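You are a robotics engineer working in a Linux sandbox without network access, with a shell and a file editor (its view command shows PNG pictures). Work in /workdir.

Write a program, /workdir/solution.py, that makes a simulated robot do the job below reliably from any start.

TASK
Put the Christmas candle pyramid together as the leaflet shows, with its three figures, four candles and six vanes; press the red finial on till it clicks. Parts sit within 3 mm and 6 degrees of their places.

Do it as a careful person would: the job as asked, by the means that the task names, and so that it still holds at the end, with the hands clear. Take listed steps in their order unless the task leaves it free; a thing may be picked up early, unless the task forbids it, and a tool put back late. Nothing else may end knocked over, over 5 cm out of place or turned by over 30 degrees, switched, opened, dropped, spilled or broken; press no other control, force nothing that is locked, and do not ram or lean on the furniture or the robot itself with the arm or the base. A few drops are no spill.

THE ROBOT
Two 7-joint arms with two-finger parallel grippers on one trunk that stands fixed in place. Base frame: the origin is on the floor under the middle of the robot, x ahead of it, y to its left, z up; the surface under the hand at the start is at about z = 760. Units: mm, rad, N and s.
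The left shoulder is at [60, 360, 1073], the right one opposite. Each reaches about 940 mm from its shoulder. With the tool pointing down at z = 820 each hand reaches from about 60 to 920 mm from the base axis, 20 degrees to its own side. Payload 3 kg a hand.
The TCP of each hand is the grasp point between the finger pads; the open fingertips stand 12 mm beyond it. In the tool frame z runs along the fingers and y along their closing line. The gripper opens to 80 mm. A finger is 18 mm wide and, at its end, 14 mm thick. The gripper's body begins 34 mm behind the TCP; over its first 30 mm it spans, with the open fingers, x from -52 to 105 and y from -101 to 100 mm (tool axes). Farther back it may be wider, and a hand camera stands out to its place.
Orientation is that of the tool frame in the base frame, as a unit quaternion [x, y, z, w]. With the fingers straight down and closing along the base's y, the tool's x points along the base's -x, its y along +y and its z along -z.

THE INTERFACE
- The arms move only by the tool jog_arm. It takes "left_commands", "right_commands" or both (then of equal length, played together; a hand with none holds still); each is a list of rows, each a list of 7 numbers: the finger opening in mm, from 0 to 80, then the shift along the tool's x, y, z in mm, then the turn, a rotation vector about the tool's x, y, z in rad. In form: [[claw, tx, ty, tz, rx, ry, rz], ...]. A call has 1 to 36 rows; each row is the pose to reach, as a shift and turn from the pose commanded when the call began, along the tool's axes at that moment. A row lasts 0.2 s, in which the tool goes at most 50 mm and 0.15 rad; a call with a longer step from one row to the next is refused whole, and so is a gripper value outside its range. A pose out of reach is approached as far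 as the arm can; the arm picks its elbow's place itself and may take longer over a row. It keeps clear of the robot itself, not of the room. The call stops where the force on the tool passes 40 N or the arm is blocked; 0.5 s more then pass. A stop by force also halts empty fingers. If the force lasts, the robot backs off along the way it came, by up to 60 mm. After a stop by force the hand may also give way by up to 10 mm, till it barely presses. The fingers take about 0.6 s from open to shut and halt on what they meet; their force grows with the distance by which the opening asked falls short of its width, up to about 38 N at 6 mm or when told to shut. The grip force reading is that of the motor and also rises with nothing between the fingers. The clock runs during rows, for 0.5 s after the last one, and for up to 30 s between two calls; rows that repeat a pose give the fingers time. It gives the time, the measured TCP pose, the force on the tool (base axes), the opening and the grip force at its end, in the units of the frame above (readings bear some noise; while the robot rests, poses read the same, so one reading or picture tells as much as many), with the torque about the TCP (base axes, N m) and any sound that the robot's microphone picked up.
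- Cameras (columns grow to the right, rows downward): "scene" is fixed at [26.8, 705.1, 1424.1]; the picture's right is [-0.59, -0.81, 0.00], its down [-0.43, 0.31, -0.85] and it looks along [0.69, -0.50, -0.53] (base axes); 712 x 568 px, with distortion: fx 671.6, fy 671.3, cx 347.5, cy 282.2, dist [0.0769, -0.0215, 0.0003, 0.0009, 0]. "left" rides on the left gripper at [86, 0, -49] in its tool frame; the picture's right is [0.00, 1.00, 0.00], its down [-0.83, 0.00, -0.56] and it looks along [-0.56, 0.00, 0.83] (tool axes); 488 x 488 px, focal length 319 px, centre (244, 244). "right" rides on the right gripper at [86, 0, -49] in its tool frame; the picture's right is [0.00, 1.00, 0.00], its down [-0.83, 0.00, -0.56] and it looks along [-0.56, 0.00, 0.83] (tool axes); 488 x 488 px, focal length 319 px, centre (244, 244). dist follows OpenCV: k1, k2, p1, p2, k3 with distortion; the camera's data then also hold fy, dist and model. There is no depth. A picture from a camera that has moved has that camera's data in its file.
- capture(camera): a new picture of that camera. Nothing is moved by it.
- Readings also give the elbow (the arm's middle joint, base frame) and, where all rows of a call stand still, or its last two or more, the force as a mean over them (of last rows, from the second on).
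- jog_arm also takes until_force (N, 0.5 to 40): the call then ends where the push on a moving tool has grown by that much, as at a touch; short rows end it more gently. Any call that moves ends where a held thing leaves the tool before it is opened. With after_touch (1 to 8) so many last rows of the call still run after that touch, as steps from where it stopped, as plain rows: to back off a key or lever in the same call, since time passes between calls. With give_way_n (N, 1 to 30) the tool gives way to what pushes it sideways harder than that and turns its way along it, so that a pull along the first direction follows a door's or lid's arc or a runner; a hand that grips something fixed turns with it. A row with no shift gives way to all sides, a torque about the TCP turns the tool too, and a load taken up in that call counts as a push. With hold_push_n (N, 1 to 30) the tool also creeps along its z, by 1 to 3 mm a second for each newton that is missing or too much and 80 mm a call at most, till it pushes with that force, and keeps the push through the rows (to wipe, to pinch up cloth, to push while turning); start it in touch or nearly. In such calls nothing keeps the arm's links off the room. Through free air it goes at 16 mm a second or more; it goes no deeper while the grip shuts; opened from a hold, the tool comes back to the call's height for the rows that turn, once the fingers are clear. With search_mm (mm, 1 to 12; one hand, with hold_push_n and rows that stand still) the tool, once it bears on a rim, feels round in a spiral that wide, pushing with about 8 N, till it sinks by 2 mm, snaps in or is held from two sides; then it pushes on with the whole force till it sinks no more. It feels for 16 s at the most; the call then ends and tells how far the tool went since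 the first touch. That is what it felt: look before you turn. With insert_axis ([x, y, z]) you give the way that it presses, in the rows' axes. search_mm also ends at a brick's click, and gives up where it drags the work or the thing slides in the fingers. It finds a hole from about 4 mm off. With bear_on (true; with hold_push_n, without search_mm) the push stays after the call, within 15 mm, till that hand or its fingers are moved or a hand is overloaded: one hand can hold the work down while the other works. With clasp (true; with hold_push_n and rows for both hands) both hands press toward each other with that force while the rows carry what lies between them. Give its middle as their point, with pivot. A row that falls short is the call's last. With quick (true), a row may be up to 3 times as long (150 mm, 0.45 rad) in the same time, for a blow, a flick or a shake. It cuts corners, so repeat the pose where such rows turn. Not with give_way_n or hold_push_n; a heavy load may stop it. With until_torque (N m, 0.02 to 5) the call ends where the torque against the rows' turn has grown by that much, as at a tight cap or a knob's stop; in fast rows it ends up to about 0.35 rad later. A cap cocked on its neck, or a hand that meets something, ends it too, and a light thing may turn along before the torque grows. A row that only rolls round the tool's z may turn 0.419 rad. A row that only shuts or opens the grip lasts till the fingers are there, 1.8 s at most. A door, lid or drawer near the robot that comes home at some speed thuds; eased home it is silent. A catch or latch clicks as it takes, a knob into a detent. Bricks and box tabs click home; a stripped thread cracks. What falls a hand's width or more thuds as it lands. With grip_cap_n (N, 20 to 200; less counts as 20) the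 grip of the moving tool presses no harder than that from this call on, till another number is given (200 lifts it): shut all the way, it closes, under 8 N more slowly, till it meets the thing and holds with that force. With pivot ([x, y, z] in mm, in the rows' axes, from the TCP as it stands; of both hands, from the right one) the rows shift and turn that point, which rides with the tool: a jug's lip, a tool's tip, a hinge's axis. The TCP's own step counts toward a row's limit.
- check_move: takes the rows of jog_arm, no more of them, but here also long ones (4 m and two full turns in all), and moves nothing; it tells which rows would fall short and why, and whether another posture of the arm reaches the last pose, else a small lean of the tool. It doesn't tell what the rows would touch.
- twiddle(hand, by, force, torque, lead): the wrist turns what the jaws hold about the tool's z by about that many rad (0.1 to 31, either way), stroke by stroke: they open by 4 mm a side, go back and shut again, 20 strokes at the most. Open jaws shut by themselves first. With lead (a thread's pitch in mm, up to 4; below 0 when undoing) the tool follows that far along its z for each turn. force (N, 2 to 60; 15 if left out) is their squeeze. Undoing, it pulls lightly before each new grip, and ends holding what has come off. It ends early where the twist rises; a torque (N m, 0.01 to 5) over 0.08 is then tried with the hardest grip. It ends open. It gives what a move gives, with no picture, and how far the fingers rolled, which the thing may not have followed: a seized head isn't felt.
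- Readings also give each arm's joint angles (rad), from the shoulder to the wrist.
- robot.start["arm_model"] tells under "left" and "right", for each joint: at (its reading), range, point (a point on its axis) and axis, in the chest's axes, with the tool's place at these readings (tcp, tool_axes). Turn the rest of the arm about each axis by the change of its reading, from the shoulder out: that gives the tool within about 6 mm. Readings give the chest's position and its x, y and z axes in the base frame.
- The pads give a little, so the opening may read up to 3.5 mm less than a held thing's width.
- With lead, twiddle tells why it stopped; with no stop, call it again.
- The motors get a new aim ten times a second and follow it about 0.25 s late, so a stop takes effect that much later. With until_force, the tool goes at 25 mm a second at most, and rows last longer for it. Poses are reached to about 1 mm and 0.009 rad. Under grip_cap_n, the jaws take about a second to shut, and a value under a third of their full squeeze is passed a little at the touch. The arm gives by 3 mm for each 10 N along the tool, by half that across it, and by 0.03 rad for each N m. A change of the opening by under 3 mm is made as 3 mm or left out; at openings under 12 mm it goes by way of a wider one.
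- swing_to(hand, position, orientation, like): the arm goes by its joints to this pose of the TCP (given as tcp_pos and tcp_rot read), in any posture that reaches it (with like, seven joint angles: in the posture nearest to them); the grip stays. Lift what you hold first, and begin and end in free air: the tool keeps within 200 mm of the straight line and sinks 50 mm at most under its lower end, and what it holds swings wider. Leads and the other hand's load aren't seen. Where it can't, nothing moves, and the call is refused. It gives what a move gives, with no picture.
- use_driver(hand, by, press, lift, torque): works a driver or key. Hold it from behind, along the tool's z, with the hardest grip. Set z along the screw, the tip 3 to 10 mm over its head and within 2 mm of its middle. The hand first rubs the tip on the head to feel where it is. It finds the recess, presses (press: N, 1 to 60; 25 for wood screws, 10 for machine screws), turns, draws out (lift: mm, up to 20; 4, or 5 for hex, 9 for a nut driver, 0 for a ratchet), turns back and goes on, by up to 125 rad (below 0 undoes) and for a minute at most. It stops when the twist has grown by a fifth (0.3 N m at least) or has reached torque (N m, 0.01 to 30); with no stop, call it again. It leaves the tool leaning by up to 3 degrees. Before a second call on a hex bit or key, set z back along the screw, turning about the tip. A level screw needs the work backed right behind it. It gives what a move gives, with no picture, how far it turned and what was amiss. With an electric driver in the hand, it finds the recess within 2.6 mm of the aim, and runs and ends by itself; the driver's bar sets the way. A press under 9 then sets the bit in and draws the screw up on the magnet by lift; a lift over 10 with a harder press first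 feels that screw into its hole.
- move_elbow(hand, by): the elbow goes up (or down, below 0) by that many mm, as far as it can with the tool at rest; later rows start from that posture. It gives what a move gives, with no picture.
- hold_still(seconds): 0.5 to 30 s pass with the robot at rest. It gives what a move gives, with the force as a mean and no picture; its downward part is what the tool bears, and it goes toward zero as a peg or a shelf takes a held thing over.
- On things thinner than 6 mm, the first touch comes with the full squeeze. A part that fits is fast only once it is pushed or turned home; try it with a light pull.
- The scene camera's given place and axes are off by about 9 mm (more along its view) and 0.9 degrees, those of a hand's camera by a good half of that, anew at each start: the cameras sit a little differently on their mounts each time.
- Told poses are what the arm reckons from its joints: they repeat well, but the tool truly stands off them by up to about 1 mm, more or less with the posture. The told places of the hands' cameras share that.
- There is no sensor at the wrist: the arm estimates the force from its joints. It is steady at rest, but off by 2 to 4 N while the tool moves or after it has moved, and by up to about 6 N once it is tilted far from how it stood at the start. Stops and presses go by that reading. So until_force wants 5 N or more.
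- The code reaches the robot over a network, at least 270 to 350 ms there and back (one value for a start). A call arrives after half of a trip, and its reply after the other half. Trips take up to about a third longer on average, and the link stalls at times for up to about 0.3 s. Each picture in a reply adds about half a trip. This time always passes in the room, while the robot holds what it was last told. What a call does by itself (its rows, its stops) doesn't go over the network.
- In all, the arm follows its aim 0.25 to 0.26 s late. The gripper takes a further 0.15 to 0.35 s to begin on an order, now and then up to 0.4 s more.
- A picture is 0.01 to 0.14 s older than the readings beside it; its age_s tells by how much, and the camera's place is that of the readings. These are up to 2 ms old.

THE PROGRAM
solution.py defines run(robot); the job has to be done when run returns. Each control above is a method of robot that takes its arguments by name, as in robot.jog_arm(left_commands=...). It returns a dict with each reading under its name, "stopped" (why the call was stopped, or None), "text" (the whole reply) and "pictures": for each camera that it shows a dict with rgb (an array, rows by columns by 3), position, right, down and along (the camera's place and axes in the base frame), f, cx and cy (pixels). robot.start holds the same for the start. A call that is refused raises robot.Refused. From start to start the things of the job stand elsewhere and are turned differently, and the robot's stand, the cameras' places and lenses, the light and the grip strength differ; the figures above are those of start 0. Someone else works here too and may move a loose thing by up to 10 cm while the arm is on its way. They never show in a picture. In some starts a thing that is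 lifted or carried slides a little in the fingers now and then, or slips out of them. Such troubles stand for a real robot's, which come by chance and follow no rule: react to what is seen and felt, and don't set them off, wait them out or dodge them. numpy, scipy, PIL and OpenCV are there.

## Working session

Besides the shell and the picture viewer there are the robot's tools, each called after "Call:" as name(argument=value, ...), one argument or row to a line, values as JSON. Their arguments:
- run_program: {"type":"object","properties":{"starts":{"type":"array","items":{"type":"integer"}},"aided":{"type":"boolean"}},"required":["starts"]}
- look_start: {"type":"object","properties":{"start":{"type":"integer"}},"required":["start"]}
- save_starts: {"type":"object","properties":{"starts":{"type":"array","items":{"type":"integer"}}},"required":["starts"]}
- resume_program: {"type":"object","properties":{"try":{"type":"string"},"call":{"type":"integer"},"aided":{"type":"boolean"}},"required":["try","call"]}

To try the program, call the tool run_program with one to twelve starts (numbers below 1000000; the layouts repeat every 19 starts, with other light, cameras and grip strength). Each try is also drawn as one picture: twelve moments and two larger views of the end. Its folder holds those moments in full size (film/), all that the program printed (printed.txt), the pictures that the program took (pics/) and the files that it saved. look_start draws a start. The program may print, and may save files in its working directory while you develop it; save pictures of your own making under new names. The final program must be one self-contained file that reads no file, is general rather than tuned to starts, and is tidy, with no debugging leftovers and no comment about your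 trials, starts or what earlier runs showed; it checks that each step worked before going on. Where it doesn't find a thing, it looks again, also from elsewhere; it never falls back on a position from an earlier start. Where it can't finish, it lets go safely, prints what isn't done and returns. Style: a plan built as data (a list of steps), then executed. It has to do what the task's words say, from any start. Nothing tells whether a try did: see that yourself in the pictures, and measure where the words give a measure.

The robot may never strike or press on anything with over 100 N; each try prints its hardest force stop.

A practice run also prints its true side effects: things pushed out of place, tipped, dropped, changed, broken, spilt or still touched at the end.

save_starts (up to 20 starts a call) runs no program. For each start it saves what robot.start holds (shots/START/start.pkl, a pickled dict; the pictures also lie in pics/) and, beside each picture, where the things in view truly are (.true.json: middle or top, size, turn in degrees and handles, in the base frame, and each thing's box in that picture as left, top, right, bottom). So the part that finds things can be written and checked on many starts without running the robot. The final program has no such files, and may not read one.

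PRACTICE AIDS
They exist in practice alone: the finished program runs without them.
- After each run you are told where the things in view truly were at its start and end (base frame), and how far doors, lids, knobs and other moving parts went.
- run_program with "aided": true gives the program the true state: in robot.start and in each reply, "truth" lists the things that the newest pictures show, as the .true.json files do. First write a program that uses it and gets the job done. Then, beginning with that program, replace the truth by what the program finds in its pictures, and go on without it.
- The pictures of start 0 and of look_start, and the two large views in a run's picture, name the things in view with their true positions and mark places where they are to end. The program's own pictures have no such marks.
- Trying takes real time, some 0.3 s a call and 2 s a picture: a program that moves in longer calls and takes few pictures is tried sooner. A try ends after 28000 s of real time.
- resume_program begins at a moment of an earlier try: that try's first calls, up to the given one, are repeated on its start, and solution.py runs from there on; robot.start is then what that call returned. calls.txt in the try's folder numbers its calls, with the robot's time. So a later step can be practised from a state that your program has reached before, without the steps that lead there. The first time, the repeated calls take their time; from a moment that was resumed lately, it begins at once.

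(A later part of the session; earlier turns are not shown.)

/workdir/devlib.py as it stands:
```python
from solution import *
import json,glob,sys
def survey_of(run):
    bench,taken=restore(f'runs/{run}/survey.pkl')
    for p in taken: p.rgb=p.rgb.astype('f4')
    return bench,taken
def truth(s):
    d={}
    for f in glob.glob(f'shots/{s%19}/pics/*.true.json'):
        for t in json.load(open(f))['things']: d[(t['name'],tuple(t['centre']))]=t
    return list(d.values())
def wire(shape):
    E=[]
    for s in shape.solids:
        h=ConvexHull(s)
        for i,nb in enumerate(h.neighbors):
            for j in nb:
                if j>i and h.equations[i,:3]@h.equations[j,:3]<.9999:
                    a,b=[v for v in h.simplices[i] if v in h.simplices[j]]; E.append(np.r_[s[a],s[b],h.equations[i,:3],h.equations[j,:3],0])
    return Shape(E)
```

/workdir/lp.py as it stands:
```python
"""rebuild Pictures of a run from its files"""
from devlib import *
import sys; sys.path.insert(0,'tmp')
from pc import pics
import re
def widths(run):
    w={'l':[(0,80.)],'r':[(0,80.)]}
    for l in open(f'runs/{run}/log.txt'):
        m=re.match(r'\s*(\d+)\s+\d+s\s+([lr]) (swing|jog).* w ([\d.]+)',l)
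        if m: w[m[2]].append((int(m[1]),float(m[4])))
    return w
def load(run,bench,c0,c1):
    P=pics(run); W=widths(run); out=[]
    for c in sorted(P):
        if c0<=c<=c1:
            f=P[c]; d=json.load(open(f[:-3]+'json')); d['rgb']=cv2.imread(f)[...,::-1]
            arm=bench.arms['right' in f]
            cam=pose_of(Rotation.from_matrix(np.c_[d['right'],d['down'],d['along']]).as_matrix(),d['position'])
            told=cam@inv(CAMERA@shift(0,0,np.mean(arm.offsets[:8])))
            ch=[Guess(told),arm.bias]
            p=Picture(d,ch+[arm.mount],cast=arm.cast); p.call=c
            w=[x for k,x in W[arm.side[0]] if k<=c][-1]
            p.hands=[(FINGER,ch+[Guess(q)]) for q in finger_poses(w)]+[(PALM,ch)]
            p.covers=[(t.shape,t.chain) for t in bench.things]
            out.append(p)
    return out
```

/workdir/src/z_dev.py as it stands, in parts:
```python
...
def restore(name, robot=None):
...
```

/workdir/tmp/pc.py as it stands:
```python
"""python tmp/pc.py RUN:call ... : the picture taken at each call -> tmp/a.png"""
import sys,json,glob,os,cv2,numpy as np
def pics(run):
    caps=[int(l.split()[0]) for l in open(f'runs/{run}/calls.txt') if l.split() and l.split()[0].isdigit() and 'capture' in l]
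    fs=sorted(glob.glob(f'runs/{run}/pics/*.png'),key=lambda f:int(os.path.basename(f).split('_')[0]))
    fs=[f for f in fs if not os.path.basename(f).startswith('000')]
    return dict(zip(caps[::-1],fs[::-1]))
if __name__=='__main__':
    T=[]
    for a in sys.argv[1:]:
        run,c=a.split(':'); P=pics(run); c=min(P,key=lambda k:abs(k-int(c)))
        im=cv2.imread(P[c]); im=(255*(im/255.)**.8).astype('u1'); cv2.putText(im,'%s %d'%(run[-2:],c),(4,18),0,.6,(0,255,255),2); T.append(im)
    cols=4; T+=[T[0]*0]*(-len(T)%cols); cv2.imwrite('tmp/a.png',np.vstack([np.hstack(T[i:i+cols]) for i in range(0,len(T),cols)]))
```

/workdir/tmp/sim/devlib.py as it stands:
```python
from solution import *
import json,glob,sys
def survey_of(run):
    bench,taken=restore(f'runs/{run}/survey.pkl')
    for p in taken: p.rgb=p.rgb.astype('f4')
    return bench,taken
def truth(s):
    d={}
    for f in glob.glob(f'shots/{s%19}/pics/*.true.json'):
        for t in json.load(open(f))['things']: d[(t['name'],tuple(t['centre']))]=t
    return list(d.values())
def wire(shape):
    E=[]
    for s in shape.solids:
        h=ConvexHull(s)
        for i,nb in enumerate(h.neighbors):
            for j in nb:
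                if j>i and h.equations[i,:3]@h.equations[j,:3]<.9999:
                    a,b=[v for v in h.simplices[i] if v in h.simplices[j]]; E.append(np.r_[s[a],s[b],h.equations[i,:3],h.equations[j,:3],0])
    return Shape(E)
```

```bash
cd /workdir; cat > tmp/j3.py <<'E'
from lp import *
bench, taken = restore('runs/035_start98/last.pkl')
l, r = bench.arms
print(r.reply['text']); print(); print(l.reply['text'])
E
./py tmp/j3.py; grep -n -B14 -A3 "other arm" runs/034_start86/log.txt | cut -c1-260 | head -40
```

```text
time: 1342.5
left_tcp_pos: [628.9, -185.0, 897.9]
left_tcp_rot: [0.771, 0.441, 0.383, 0.255]
left_force: [-1.2, -1.3, -6.0]
left_moment: [0.07, -0.36, 0.38]
left_grip_width: 18.0
left_grasp_force: 40.2
left_joint angles: [0.169, 1.045, 0.937, 1.545, -2.046, 1.068, -0.148]
left_elbow: [342.8, 243.9, 1188.9]
right_tcp_pos: [648.2, -179.1, 893.2]
right_tcp_rot: [0.903, -0.079, -0.344, -0.245]
right_force: [-2.2, 1.6, 0.1]
right_moment: [-0.14, -0.18, -0.19]
right_grip_width: 34.9
right_grasp_force: 0.2
right_joint angles: [-0.236, 0.848, 0.469, 1.417, 0.298, 1.531, -2.876]
right_elbow: [347.1, -391.2, 1226.8]
right joints allow a turn about the tool's z of: [5.236, -1.396]
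chest position: [-0.1, 0.2, 1073.0]
chest axes: [[1.0, 0.0, 0.0], [0.0, 1.0, -0.0001], [0.0, 0.0001, 1.0]]
stops so far: 1, the hardest at 47 N
stopped in row 8 (left hand): the force on the tool passed its limit at 47 N (the readings are from after the stop) (hand on the other arm); the commanded pose is now the measured one

time: 1359.2
left_tcp_pos: [613.5, -159.0, 917.7]
left_tcp_rot: [0.774, 0.444, 0.379, 0.246]
left_force: [-0.9, -1.0, -8.5]
left_moment: [0.23, -0.39, 0.24]
left_grip_width: 18.0
left_grasp_force: 40.0
left_joint angles: [0.106, 0.925, 0.939, 1.679, -1.977, 1.051, -0.124]
left_elbow: [332.9, 264.1, 1224.0]
right_tcp_pos: [633.0, -152.9, 912.6]
right_tcp_rot: [0.899, -0.078, -0.352, -0.247]
right_force: [0.0, 1.1, 3.8]
right_moment: [-0.16, 0.08, -0.02]
right_grip_width: 34.9
right_grasp_force: 0.0
right_joint angles: [-0.229, 0.799, 0.499, 1.473, 0.33, 1.524, -2.845]
right_elbow: [339.1, -384.0, 1242.1]
left joints allow a turn about the tool's z of: [3.491, -2.443]
chest position: [-0.1, 0.1, 1073.0]
chest axes: [[1.0, 0.0, 0.0], [0.0, 1.0, 0.0], [0.0, 0.0, 1.0]]
stops so far: 1, the hardest at 47 N
stopped in row 4 (left hand): the force on the tool changed by as much as was asked (hand on the other arm); the commanded pose now lies on the row's line, as far along as the tool got
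78-  95   204s     l jog_arm 5 {'until_force': 10} tcp [770.1  18.5 814. ] F [ 0.  -0.4 12.4] w 22.6 
79-  97   204s   track turntable  0.85 n6 in hand [-3.37  0.08  3.04  1.42 33.02  5.49] on host [  2.32  -2.2   25.35  -8.49  11.27 117.44]
80-  98   210s     l jog_arm 16 {'until_force': 7} tcp [768.3  17.1 809. ] F [ 0.7 -2.6 10.4] w 22.2 
81- 100   210s   track turntable  0.79 n6 in hand [-4.35  0.04  4.96  2.48 46.84  5.73] on host [  4.12  -2.82  20.17 -10.67  11.58 118.58]
82- 101   215s     l jog_arm 10 {'until_force': 10} tcp [764.5  18.1 810.8] F [ 0.9 -1.4 -2. ] w 22.2 STOP stopped in row 10 (left hand): the force on the tool changed by as much as was asked; the commanded pose now lies on the row's line, as far along as the 
83- 101   215s PRINT put a turntable on the base: the left hand was stopped: stopped in row 10 (left hand): the force on the tool changed by as much as was asked; the commanded pose now lies on the row's line, as far along as the tool got
84- 101   215s choose NONE ['[769.21  17.36 782.37] yaw 29.4 tilt 2.3']
85- 102   217s     l jog_arm 14 {'until_force': 6} tcp [764.7  18.3 810.6] F [-2.5 -0.2  1.4] w 22.2 STOP stopped in row 3 (left hand): the force on the tool changed by as much as was asked; the commanded pose now lies on the row's line, as far along as the to
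86- 103   219s     l jog_arm 2  tcp [765.5  18.  808.3] F [ 3.3  0.1 12.8] w 47.2 
87- 103   219s PRINT put a turntable on the base: there is no way to put a turntable on the base
88- 103   219s CHECKPOINT 1 call 103 real 601
89- 103   219s choose spindle cost 1.8 [848.53 414.41 770.04] yaw -92.1 tilt 0.5 l[w8 o24 at [ -1   0 186] lean 10 az 180]  -> l[w8 o24 at [ -1   0 186] lean 10 az 150]
90- 104   222s     l jog_arm 7 {'until_force': 14} tcp [756.   18.9 833.1] F [ 0.9  1.2 -5.8] w 47.2 
91- 105   224s     l jog_arm 1  tcp [755.6  18.8 833.6] F [ 2.1  0.9 -6.1] w 24.2 
92: 106   226s     l jog_arm 6 {'until_force': 14} tcp [752.4  24.2 841.8] F [ 0.9 -0.9 -2. ] w 24.2 STOP stopped in row 5 (left hand): the force on the tool changed by as much as was asked (hand on the other arm); the commanded pose now lies on the row's line
93: 106   226s PRINT put a spindle on the base: the left hand was stopped: stopped in row 5 (left hand): the force on the tool changed by as much as was asked (hand on the other arm); the commanded pose now lies on the row's line, as far along as the tool got
94- 106   226s choose spindle cost 1.9 [848.53 414.41 770.04] yaw -92.1 tilt 0.5 l[w8 o24 at [  1   0 186] lean 10 az 210]  -> l[w8 o24 at [  1   0 186] lean 10 az 190]
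95: 107   228s     l jog_arm 6 {'until_force': 14} tcp [748.3  28.2 848.9] F [-0.6 -0.6 -0.5] w 24.2 STOP stopped in row 5 (left hand): the force on the tool changed by as much as was asked (hand on the other arm); the commanded pose now lies on the row's line
96: 107   228s PRINT put a spindle on the base: the left hand was stopped: stopped in row 5 (left hand): the force on the tool changed by as much as was asked (hand on the other arm); the commanded pose now lies on the row's line, as far along as the tool got
97- 107   228s choose spindle cost 1.9 [848.53 414.41 770.04] yaw -92.1 tilt 0.5 l[w8 o24 at [ -1   0 186] lean 20 az 149]  -> l[w8 o24 at [ -1   0 186] lean 20 az 140]
98: 108   231s     l jog_arm 6 {'until_force': 14} tcp [745.6  31.2 856.2] F [-1.1 -0.1 -1.5] w 24.2 STOP stopped in row 5 (left hand): the force on the tool changed by as much as was asked (hand on the other arm); the commanded pose now lies on the row's line
99: 108   231s PRINT put a spindle on the base: the left hand was stopped: stopped in row 5 (left hand): the force on the tool changed by as much as was asked (hand on the other arm); the commanded pose now lies on the row's line, as far along as the tool got
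100- 108   231s choose spindle cost 2.0 [848.53 414.41 770.04] yaw -92.1 tilt 0.5 l[w8 o24 at [  1   0 186] lean 20 az 238]  -> l[w8 o24 at [  1   0 186] lean 20 az 190]
101: 109   234s     l jog_arm 6 {'until_force': 14} tcp [741.8  36.1 866. ] F [-0.9 -1.  -0.4] w 24.2 STOP stopped in row 6 (left hand): the force on the tool changed by as much as was asked (hand on the other arm); the commanded pose now lies on the row's lin
102: 109   234s PRINT put a spindle on the base: the left hand was stopped: stopped in row 6 (left hand): the force on the tool changed by as much as was asked (hand on the other arm); the commanded pose now lies on the row's line, as far along as the tool got
103- 109   234s choose spindle cost 2.1 [848.53 414.41 770.04] yaw -92.1 tilt 0.5 l[w8 o24 at [ -2   0 186] lean 30 az 118]  -> l[w8 o24 at [ -2   0 186] lean 30 az 130]
104: 110   236s     l jog_arm 6 {'until_force': 14} tcp [737.3  39.8 874.7] F [ 0.  -0.4 -0.8] w 24.2 STOP stopped in row 5 (left hand): the force on the tool changed by as much as was asked (hand on the other arm); the commanded pose now lies on the row's lin
105: 110   236s PRINT put a spindle on the base: the left hand was stopped: stopped in row 5 (left hand): the force on the tool changed by as much as was asked (hand on the other arm); the commanded pose now lies on the row's line, as far along as the tool got
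106- 110   236s choose spindle cost 2.2 [848.53 414.41 770.04] yaw -92.1 tilt 0.5 l[w12 o28 at [  3   0 157] lean 50 az 238]  -> l[w12 o28 at [  3   0 157] lean 50 az 190]
107: 111   239s     l jog_arm 6 {'until_force': 14} tcp [733.7  43.1 883.5] F [-1.4 -1.9 -0.5] w 24.2 STOP stopped in row 5 (left hand): the force on the tool changed by as much as was asked (hand on the other arm); the commanded pose now lies on the row's lin
108: 111   239s PRINT put a spindle on the base: the left hand was stopped: stopped in row 5 (left hand): the force on the tool changed by as much as was asked (hand on the other arm); the commanded pose now lies on the row's line, as far along as the tool got
109- 111   239s choose spindle cost 2.2 [848.53 414.41 770.04] yaw -92.1 tilt 0.5 l[w8 o24 at [ -2   0 186] lean 40 az 168]  -> l[w8 o24 at [ -2   0 186] lean 40 az 120]
110: 112   242s     l jog_arm 6 {'until_force': 14} tcp [729.1  46.6 892.4] F [-2.1 -0.3 -0.8] w 24.2 STOP stopped in row 5 (left hand): the force on the tool changed by as much as was asked (hand on the other arm); the commanded pose now lies on the row's lin
111: 112   242s PRINT put a spindle on the base: the left hand was stopped: stopped in row 5 (left hand): the force on the tool changed by as much as was asked (hand on the other arm); the commanded pose now lies on the row's line, as far along as the tool got
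112- 112   242s choose spindle cost 2.2 [848.53 414.41 770.04] yaw -92.1 tilt 0.5 l[w8 o24 at [  2   0 186] lean 40 az 218]  -> l[w8 o24 at [  2   0 186] lean 40 az 190]
113: 113   244s     l jog_arm 6 {'until_force': 14} tcp [724.8  50.5 901.1] F [-1.4 -1.4  0.7] w 24.2 STOP stopped in row 5 (left hand): the force on the tool changed by as much as was asked (hand on the other arm); the commanded pose now lies on the row's lin
114: 113   244s PRINT put a spindle on the base: the left hand was stopped: stopped in row 5 (left hand): the force on the tool changed by as much as was asked (hand on the other arm); the commanded pose now lies on the row's line, as far along as the tool got
115- 113   244s choose spindle cost 2.4 [848.53 414.41 770.04] yaw -92.1 tilt 0.5 l[w8 o24 at [  2   0 186] lean 30 az 268]  -> l[w8 o24 at [  2   0 186] lean 30 az 180]
116- 114   247s     l jog_arm 6 {'until_force': 14} tcp [715.9  48.9 927. ] F [ 1.6  1.  -0.4] w 24.2 
117- 115   252s     r jog_arm 22 {'until_force': 14} tcp [ 612.  -130.4  974.2] F [ 1.  -2.5 -3.2] w 80.0 
```

View /workdir/runs/035_start98/film/11_1359s.png

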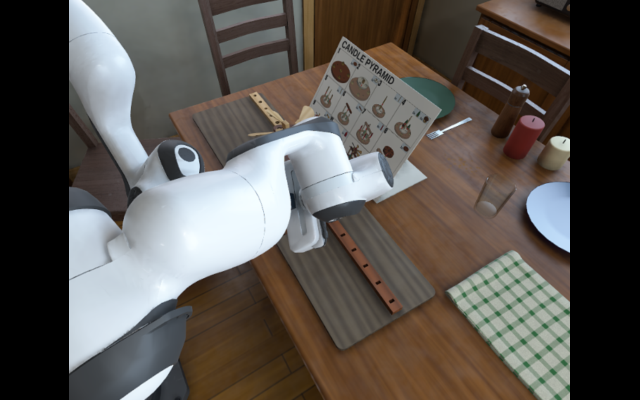

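```bash
cd /workdir; cat p2.py; grep -h "choose finial.*inhand =>" runs/03[45]_start*/log.txt | cut -c1-200
```

```text
"""Runs PLAN offline on a detected world with ideal actions."""
from devlib import *
import solution as S
out=[]
def hold_(h): h.arm.chain=[Guess(h.tool@inv(h.arm.bias.pose)),h.arm.bias]; h.arm.width=h.grip.width-1; h.arm.held=h.thing; h.thing.put(h.arm,h.arm.pose@inv(h.grip.settled))
def pick(bench,h): out.append('(%d,%d t%d) '%(*h.thing.middle[:2],tilt_of(h.thing.pose))+desc(h)+(' ROUGH skew %d'%angle_between(h.grip.pose,h.grip.settled) if h.grip not in h.thing.kind.grips else '')); hold_(h)
def hand_over(bench,g,t): out.append('=> '+desc(t)); g.arm.held=None; hold_(t)
def put_down(bench,h): out.append('DOWN (%d,%d t%d)'%(*h.pose[:2,3],tilt_of(h.pose))); h.arm.held=None; h.thing.put(None,h.pose)
def place(bench,h,step,host):
    d=h.pose[:3,3]-bench.things[0].middle; z=h.tool[:3,2]
    out.append('-> az%d lean %d/%d o%d'%(np.degrees(np.arctan2(d[1],d[0]))%360,np.degrees(np.arccos(np.clip(-z[2],-1,1))),np.degrees(np.arctan2(-z[1],-z[0]))%360,h.opening-h.grip.width)); h.arm.held=None
    seat=min(step.seats,key=lambda s:np.linalg.norm(apply(host.pose@s,h.thing.shape.middle)-apply(h.pose,h.thing.shape.middle))); h.thing.put(host,host.pose@seat)
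def turn_by(bench,host,deg):
    h,arc=choose_crank(bench,host,deg); out.append('CRANK %d '%deg+desc(h)); host.put(host.parent,host.pose@turn('z',deg))
for f in (pick,hand_over,put_down,place,turn_by): setattr(S,f.__name__,f)
def simulate(bench,only=(),short=False):
    for step in PLAN:
      if isinstance(step,LookOver): break
      while True:
        t=time.time(); out.clear(); put=isinstance(step,Put); n=put and len(step.free_seats(bench))
        try:
            if only and step.kind.name not in only: raise Trouble('skip')
            for _ in range(9):
                if step.advance(bench) or put and len(step.free_seats(bench))<n: break
            else: raise Trouble('LOOP')
        except Trouble as e:
            out.append('FAIL '+str(e))
            if put:
                th=([a.held for a in bench.arms if a.held]+[x for x in bench.all_of(step.kind) if not x.parent])[0]; out.append(pp(th.pose))
                th.put(bench.all_of(step.host)[0],step.free_seats(bench)[-1])
                for a in bench.arms: a.held=None
        line=' '.join(out)
        if out and 'skip' not in line and not (short and len(out)==2 and 'FAIL' not in line): print('%-9s %2.0fs'%(step.kind.name,time.time()-t),line,flush=True)
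        if not put or not step.free_seats(bench): break
def set_down(bench,arm): out.append('SETDOWN')
S.set_down=set_down
if __name__=='__main__':
  for s in [a for a in sys.argv[1:] if a[0].isdigit()]:
    bench=restore(f'tmp/bench{s}.pkl' if s.isdigit() else f'runs/{s}/ck00.pkl'); bench=bench[0] if type(bench) is tuple else bench
    for t in bench.things: t.put(None,grounded(t.kind,min((t.pose@l for l in t.kind.likenesses),key=lambda p:angle_between(p,FACING))))
    print('start',s,'by',round(bench.things[0].middle[1])); simulate(bench,[a for a in sys.argv[1:] if a[0].isalpha()],'-s' in sys.argv)
 783  1458s choose finial cost 6.1 [ 732.69 -135.75  829.65] yaw -174.3 tilt 90.0 inhand => l[w19 o35 at [-2  0 25] lean 61 az 101] -> l[w19 o35 at [-2  0 25] lean 20 az 88]
 767  1333s choose finial cost 5.6 [ 575.11 -130.2   811.23] yaw 135.6 tilt 91.3 inhand => l[w19 o35 at [-2  0 25] lean 78 az 163] -> l[w19 o35 at [-2  0 25] lean 20 az 143]
 771  1384s choose finial cost 5.7 [581.32  -0.21 796.28] yaw -30.6 tilt 89.5 inhand => l[w19 o35 at [ 0  0 25] lean 40 az 119] -> l[w19 o35 at [ 0  0 25] lean 0 az 192]
 761  1418s choose finial cost 6.3 [ 698.76 -405.19  819.38] yaw 157.6 tilt 89.9 inhand => l[w19 o29 at [-1  0 25] lean 54 az 72] -> l[w19 o35 at [-1  0 25] lean 10 az 148]
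 766  1374s choose finial cost 5.5 [ 719.73 -321.95  829.08] yaw -42.4 tilt 90.3 inhand => l[w19 o35 at [-1  0 25] lean 50 az 80] -> l[w19 o35 at [-1  0 25] lean 10 az 86]
 787  1428s choose finial cost 6.0 [ 688.72 -329.82  822.79] yaw -164.2 tilt 90.0 inhand => l[w19 o25 at [ 0  0 25] lean 40 az 120] -> l[w19 o35 at [ 0  0 25] lean 0 az 315]
 754  1253s choose finial cost 13.3 [ 906.69 -305.27  855.54] yaw -124.1 tilt 92.1 inhand => l[w19 o35 at [-4  0 23] lean 63 az 161] -> l[w19 o35 at [-4  0 23] lean 40 az 128]
 773  1449s choose finial cost 5.9 [ 697.41 -327.59  818.5 ] yaw 17.0 tilt 88.3 inhand => l[w19 o29 at [-1  0 25] lean 60 az 110] -> l[w19 o35 at [-1  0 25] lean 10 az 134]
 783  1386s choose finial cost 5.6 [ 856.32 -278.65  805.47] yaw 46.5 tilt 89.0 inhand => l[w19 o35 at [-1  0 25] lean 49 az 140] -> l[w19 o35 at [-1  0 25] lean 10 az 147]
 945  1774s choose finial cost 6.4 [ 867.4  -352.42  817.22] yaw 34.4 tilt 87.1 inhand => l[w19 o29 at [ 0  0 25] lean 57 az 98] -> l[w19 o35 at [ 0  0 25] lean 0 az 285]
1121  2019s choose finial cost 5.5 [ 695.67 -229.23  817.45] yaw 54.1 tilt 88.8 inhand => l[w19 o35 at [-1  0 25] lean 48 az 120] -> l[w19 o35 at [-1  0 25] lean 10 az 144]
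 861  1657s choose finial cost 5.9 [582.55 -50.5  798.9 ] yaw 17.4 tilt 88.9 inhand => l[w19 o29 at [-1  0 25] lean 44 az 107] -> l[w19 o35 at [-1  0 25] lean 10 az 139]
 832  1477s choose finial cost 5.4 [ 809.57 -235.3   825.11] yaw 96.6 tilt 88.9 inhand => l[w19 o35 at [-1  0 25] lean 48 az 138] -> l[w19 o35 at [-1  0 25] lean 10 az 139]
 716  1278s choose finial cost 5.7 [ 750.25 -374.88  826.43] yaw 102.6 tilt 89.5 inhand => l[w19 o35 at [-1  0 25] lean 71 az 110] -> l[w19 o35 at [-1  0 25] lean 10 az 156]
 853  1642s choose finial cost 9.2 [ 907.36 -261.79  806.88] yaw -111.9 tilt 82.1 inhand => l[w19 o35 at [-4  0 24] lean 53 az 89] -> l[w19 o35 at [-3  0 24] lean 30 az 157]
 774  1404s choose finial cost 5.6 [ 870.25 -489.92  828.56] yaw 106.6 tilt 89.4 inhand => l[w19 o35 at [-2  0 25] lean 72 az 61] -> l[w19 o35 at [-2  0 25] lean 20 az 146]
 728  1323s choose finial cost 6.4 [ 748.44 -443.23  830.2 ] yaw 103.5 tilt 86.7 inhand => l[w19 o35 at [ 0  0 25] lean 54 az 177] -> l[w19 o35 at [ 0  0 25] lean 0 az 128]
```

```bash
cd /workdir; grep -n "hub" runs/035_start116/log.txt | cut -c1-220 | head -70
```

```text
42:  67   134s seek hub [('0.88', [676, -74, 783], 0)]
431: 472   938s choose hub cost 2.8 [676.04 -74.15 770.16] yaw -90.1 tilt 0.2 l[w20 o36 at [ 0  0 31] lean 0 az 264]  -> l[w20 o36 at [ 0  0 31] lean 0 az 82]
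436: 477   953s   track hub  0.85 n2 [674.73 -75.04 769.46] yaw -89.9 tilt 0.1
438: 479   956s   track hub  0.86 n2 [674.66 -75.13 769.39] yaw -89.9 tilt 0.1
442: 483   962s   track hub  0.81 n2 in hand [-0.15  0.12  0.47  0.26 -0.11  0.14]
443: 483   962s choose hub cost 1.2 [676.46 -75.06 808.5 ] yaw -90.0 tilt 0.2 inhand  -> l[w20 o36 at [ 0  0 32] lean 0 az 129]
448: 489   973s   track hub  0.83 n2 in hand [-0.1   0.11  0.47  0.28  0.09  0.22] on host [  1.07   0.28 236.04  -0.3    0.39   0.88]
450: 492   977s   track hub  0.82 n2 in hand [-0.07  0.1   0.43  0.22  0.01  0.21] on host [  1.03  -0.36 212.31   0.14   0.34  -0.07]
452: 495   980s   track hub  0.82 n2 in hand [-0.08  0.1   0.44  0.21 -0.01  0.2 ] on host [ -0.05   0.27 211.6   -0.17  -0.01   0.05]
454: 498   984s   track hub  0.81 n2 in hand [-0.08  0.09  0.43  0.21 -0.02  0.24] on host [ -0.     0.29 209.24   0.02  -0.07   0.52]
456: 501   987s   track hub  0.82 n2 in hand [-0.1   0.09  0.45  0.22 -0.03  0.26] on host [  0.06  -0.43 211.04   0.17  -0.18   0.07]
458: 504   991s   track hub  0.79 n3 in hand [  1.38   0.09   0.13  -0.1  -10.9    4.06] on host [  4.36   0.93 209.98   6.48  -9.38  -3.26]
460: 507   995s   track hub  0.79 n2 in hand [  1.35   0.1    0.13  -0.09 -10.87   4.14] on host [ -0.23  -0.77 212.99   0.03  -0.52   0.27]
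462: 510   998s   track hub  0.79 n2 in hand [  1.34   0.12   0.14  -0.07 -10.86   4.16] on host [ -0.81  -0.27 212.21   0.22  -0.19   0.21]
464: 513  1001s   track hub  0.8 n2 in hand [  1.31   0.12   0.16  -0.08 -10.81   4.19] on host [  0.09  -0.42 211.95   0.24  -0.11   0.15]
466: 516  1005s   track hub  0.8 n2 in hand [  1.34   0.11   0.15  -0.04 -10.99   4.34] on host [  1.81   1.15 209.58  -0.09   0.1    0.09]
468: 517  1008s PRINT put a hub on the spindle: the hub stopped 37.2 mm short
469: 517  1008s choose hub cost 1.8 [ 771.88  116.66 1001.02] yaw -99.8 tilt 10.8 inhand  -> l[w20 o36 at [ 1  1 31] lean 10 az 234]
473: 522  1014s   track hub  0.72 n2 in hand [  1.46   0.03   0.07  -0.18 -10.92   4.42] on host [ -0.58  -2.16 236.22   1.03   0.06 -60.35]
475: 525  1018s   track hub  0.77 n2 in hand [  1.48   0.     0.06  -0.27 -10.86   4.42] on host [ -0.18   0.31 211.87   0.32   0.22 -60.2 ]
477: 528  1021s   track hub  0.77 n2 in hand [  1.47   0.01   0.07  -0.25 -10.99   4.52] on host [  0.15  -0.73 210.37   0.47   0.03 -60.22]
479: 531  1025s   track hub  0.76 n2 in hand [  1.48   0.02   0.07  -0.25 -10.97   4.55] on host [ -0.46  -0.79 211.87  -0.42   0.13 -60.2 ]
481: 534  1028s   track hub  0.78 n2 in hand [  1.5    0.03   0.07  -0.21 -10.98   4.59] on host [ -0.45  -0.5  211.45  -0.41   0.22 -59.76]
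483: 537  1031s   track hub  0.77 n2 in hand [  1.49   0.04   0.07  -0.19 -10.98   4.63] on host [ -0.46  -0.51 211.79   0.15  -0.2  -59.71]
485: 540  1034s   track hub  0.78 n2 in hand [  1.48   0.03   0.07  -0.22 -10.96   4.65] on host [ -0.12   0.46 211.71   0.18  -0.1  -59.99]
487: 543  1037s   track hub  0.77 n2 in hand [  1.47   0.03   0.07  -0.22 -10.97   4.67] on host [ -0.12  -0.35 211.88   0.22  -0.01 -60.16]
489: 546  1040s   track hub  0.77 n2 in hand [  1.52   0.05   0.07  -0.16 -11.09   4.78] on host [  0.1   -0.62 211.    -0.19  -0.05 -60.09]
491: 549  1044s   track hub  0.78 n2 in hand [  1.5    0.03   0.07  -0.19 -11.06   4.79] on host [  0.87  -0.25 211.53   0.33   0.04 -59.96]
493: 552  1046s   track hub  0.78 n2 in hand [  1.48   0.05   0.08  -0.2  -11.05   4.81] on host [  0.74  -0.09 211.48   0.29   0.1  -59.82]
495: 555  1050s   track hub  0.77 n2 in hand [  1.5    0.05   0.07  -0.19 -11.07   4.84] on host [  0.7   -0.23 211.34   0.3    0.19 -59.91]
497: 558  1052s   track hub  0.77 n2 in hand [  1.52   0.04   0.06  -0.19 -11.05   4.88] on host [  0.5   -0.8  211.51   0.39   0.34 -60.22]
499: 561  1056s   track hub  0.77 n2 in hand [  1.53   0.04   0.05  -0.21 -11.06   4.9 ] on host [  1.02  -0.28 211.62   0.33  -0.   -60.52]
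501: 564  1059s   track hub  0.78 n2 in hand [  1.51   0.04   0.07  -0.22 -11.09   4.96] on host [  0.11  -0.4  211.58   0.6    0.01 -60.21]
503: 565  1062s PRINT put a hub on the spindle: the hub stopped 39.2 mm short
504: 565  1062s choose hub cost 1.9 [771.58 123.14 998.38] yaw -157.5 tilt 1.3 inhand  -> l[w20 o36 at [ 1  1 31] lean 9 az 171]
511: 573  1077s   track hub  0.77 n2 in hand [  1.43   0.02   0.17  -0.16 -11.07   5.15] on host [  -2.48   -3.35  235.87    1.07    0.13 -120.19]
513: 576  1081s   track hub  0.78 n2 in hand [  1.4    0.     0.16  -0.19 -10.92   5.16] on host [   0.04   -1.01  211.79    0.54    0.75 -120.5 ]
515: 579  1084s   track hub  0.78 n2 in hand [  1.45  -0.01   0.14  -0.21 -10.98   5.2 ] on host [   0.34   -0.64  212.33    0.13   -0.15 -119.88]
517: 582  1087s   track hub  0.78 n2 in hand [  1.43  -0.01   0.14  -0.21 -10.94   5.24] on host [   0.3    -0.06  211.24    0.02    0.01 -119.93]
519: 585  1091s   track hub  0.77 n2 in hand [  1.47  -0.02   0.13  -0.32 -11.25   5.4 ] on host [  -0.25    0.24  211.19    0.1    -0.56 -121.35]
521: 588  1094s   track hub  0.78 n2 in hand [  1.44  -0.02   0.15  -0.35 -11.24   5.42] on host [   0.12   -0.48  211.4    -0.4    -0.06 -119.79]
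523: 591  1097s   track hub  0.78 n2 in hand [  1.45  -0.02   0.14  -0.32 -11.23   5.46] on host [  -0.51   -0.55  211.63   -0.33   -0.   -120.18]
525: 594  1100s   track hub  0.78 n2 in hand [  1.47  -0.02   0.13  -0.35 -11.25   5.49] on host [  -0.05   -0.72  211.53   -0.26   -0.14 -119.92]
527: 597  1103s   track hub  0.78 n2 in hand [  1.43  -0.02   0.16  -0.36 -11.26   5.52] on host [   0.15   -1.15  211.58   -0.27    0.04 -119.91]
529: 600  1106s   track hub  0.78 n2 in hand [  1.45  -0.01   0.13  -0.34 -11.27   5.59] on host [  -0.27    0.92  211.68   -0.15   -0.35 -120.48]
531: 603  1109s   track hub  0.77 n2 in hand [  1.45  -0.03   0.14  -0.49 -11.44   5.68] on host [   0.6     0.71  211.84   -0.14   -0.78 -120.19]
533: 606  1113s   track hub  0.79 n2 in hand [  1.42  -0.02   0.17  -0.5  -11.48   5.7 ] on host [   0.58    0.07  212.04   -0.04    0.08 -119.57]
535: 609  1116s   track hub  0.78 n2 in hand [  1.44  -0.03   0.15  -0.51 -11.47   5.73] on host [   0.02    0.26  212.43   -0.22    0.05 -120.2 ]
537: 612  1119s   track hub  0.79 n2 in hand [  1.43  -0.04   0.16  -0.55 -11.47   5.81] on host [  -0.04   -0.02  212.62    0.4     0.33 -119.09]
539: 613  1122s PRINT put a hub on the spindle: the hub stopped 40.2 mm short
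540: 613  1122s choose hub cost 2.0 [774.71 123.58 996.39] yaw 142.7 tilt 2.6 inhand  -> l[w20 o36 at [ 1  1 31] lean 13 az 49]
550: 624  1138s   track hub  0.75 n2 in hand [  1.49  -0.06   0.05  -0.81 -11.49   5.75] on host [ -0.26  -2.17 235.16   0.26   0.46 118.24]
552: 627  1142s   track hub  0.72 n2 in hand [  1.57  -0.02   0.01  -0.52 -11.67   6.  ] on host [ -0.27  -0.22 212.46   0.41  -0.57 119.6 ]
554: 630  1145s   track hub  0.69 n12 in hand [-0.4  -0.14 -0.12 -0.94  0.08  3.64] on host [  1.09  -1.05 210.83 -14.78  -0.57 121.38]
556: 633  1150s   track hub  0.68 n12 in hand [-0.36 -0.07 -0.13 -0.87  0.02  3.51] on host [  2.86  -1.45 211.26   0.77   0.64 121.08]
558: 636  1155s   track hub  0.7 n12 in hand [-0.36 -0.1  -0.13 -0.91  0.09  3.59] on host [ -0.49  -0.48 211.33  -0.42  -0.2  119.76]
560: 639  1159s   track hub  0.69 n12 in hand [-0.37 -0.1  -0.14 -0.88  0.11  3.69] on host [ -0.42  -0.08 211.74  -0.26  -0.15 121.01]
562: 642  1164s   track hub  0.69 n12 in hand [-0.37 -0.12 -0.11 -0.91  0.1   3.72] on host [  0.33  -1.11 211.56  -0.05  -0.11 119.92]
564: 645  1168s   track hub  0.69 n12 in hand [-0.36 -0.14 -0.13 -0.93  0.1   3.55] on host [ -0.14  -0.13 211.64  -0.08  -0.06 120.4 ]
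566: 648  1174s   track hub  0.69 n12 in hand [-0.34 -0.14 -0.15 -0.91  0.1   3.54] on host [ -0.13   0.61 211.83  -0.26  -0.   120.65]
568: 651  1178s   track hub  0.69 n12 in hand [-0.33 -0.19 -0.15 -0.95  0.09  3.45] on host [  0.53  -0.37 211.59   0.46   0.09 119.64]
570: 654  1183s   track hub  0.68 n12 in hand [-0.36 -0.2  -0.12 -0.96  0.1   3.4 ] on host [  0.66   0.1  211.64   0.59   0.07 120.08]
572: 657  1187s   track hub  0.69 n12 in hand [-0.35 -0.17 -0.13 -0.92  0.12  3.4 ] on host [ -0.18   0.12 211.69   0.54  -0.02 120.39]
574: 660  1192s   track hub  0.69 n12 in hand [-0.34 -0.18 -0.14 -0.91  0.11  3.46] on host [  0.27   0.78 211.72   0.45   0.04 119.74]
576: 661  1196s PRINT put a hub on the spindle: the hub stopped 39.3 mm short
577: 661  1196s choose hub cost 4.7 [774.53 116.16 996.22] yaw 25.3 tilt 13.0 inhand  -> l[w19 o35 at [ 0  0 31] lean 3 az 18]
581: 666  1201s   track hub  0.74 n2 in hand [-0.28 -0.14 -0.25 -0.76  0.24  3.76] on host [ -0.33  -2.11 235.5   -0.2   -0.05  60.13]
583: 669  1205s   track hub  0.72 n2 in hand [-0.3  -0.1  -0.2  -0.77  0.11  4.04] on host [  0.28   0.28 212.31  -0.07  -0.11  59.95]
585: 672  1208s   track hub  0.73 n2 in hand [-0.39 -0.09 -0.23 -0.65  0.7   3.85] on host [  0.16   0.52 211.32  -0.1    0.44  60.27]
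587: 675  1212s   track hub  0.74 n2 in hand [-0.37 -0.08 -0.23 -0.62  0.69  4.03] on host [ -1.81   0.13 211.45   0.11  -0.15  59.8 ]
```

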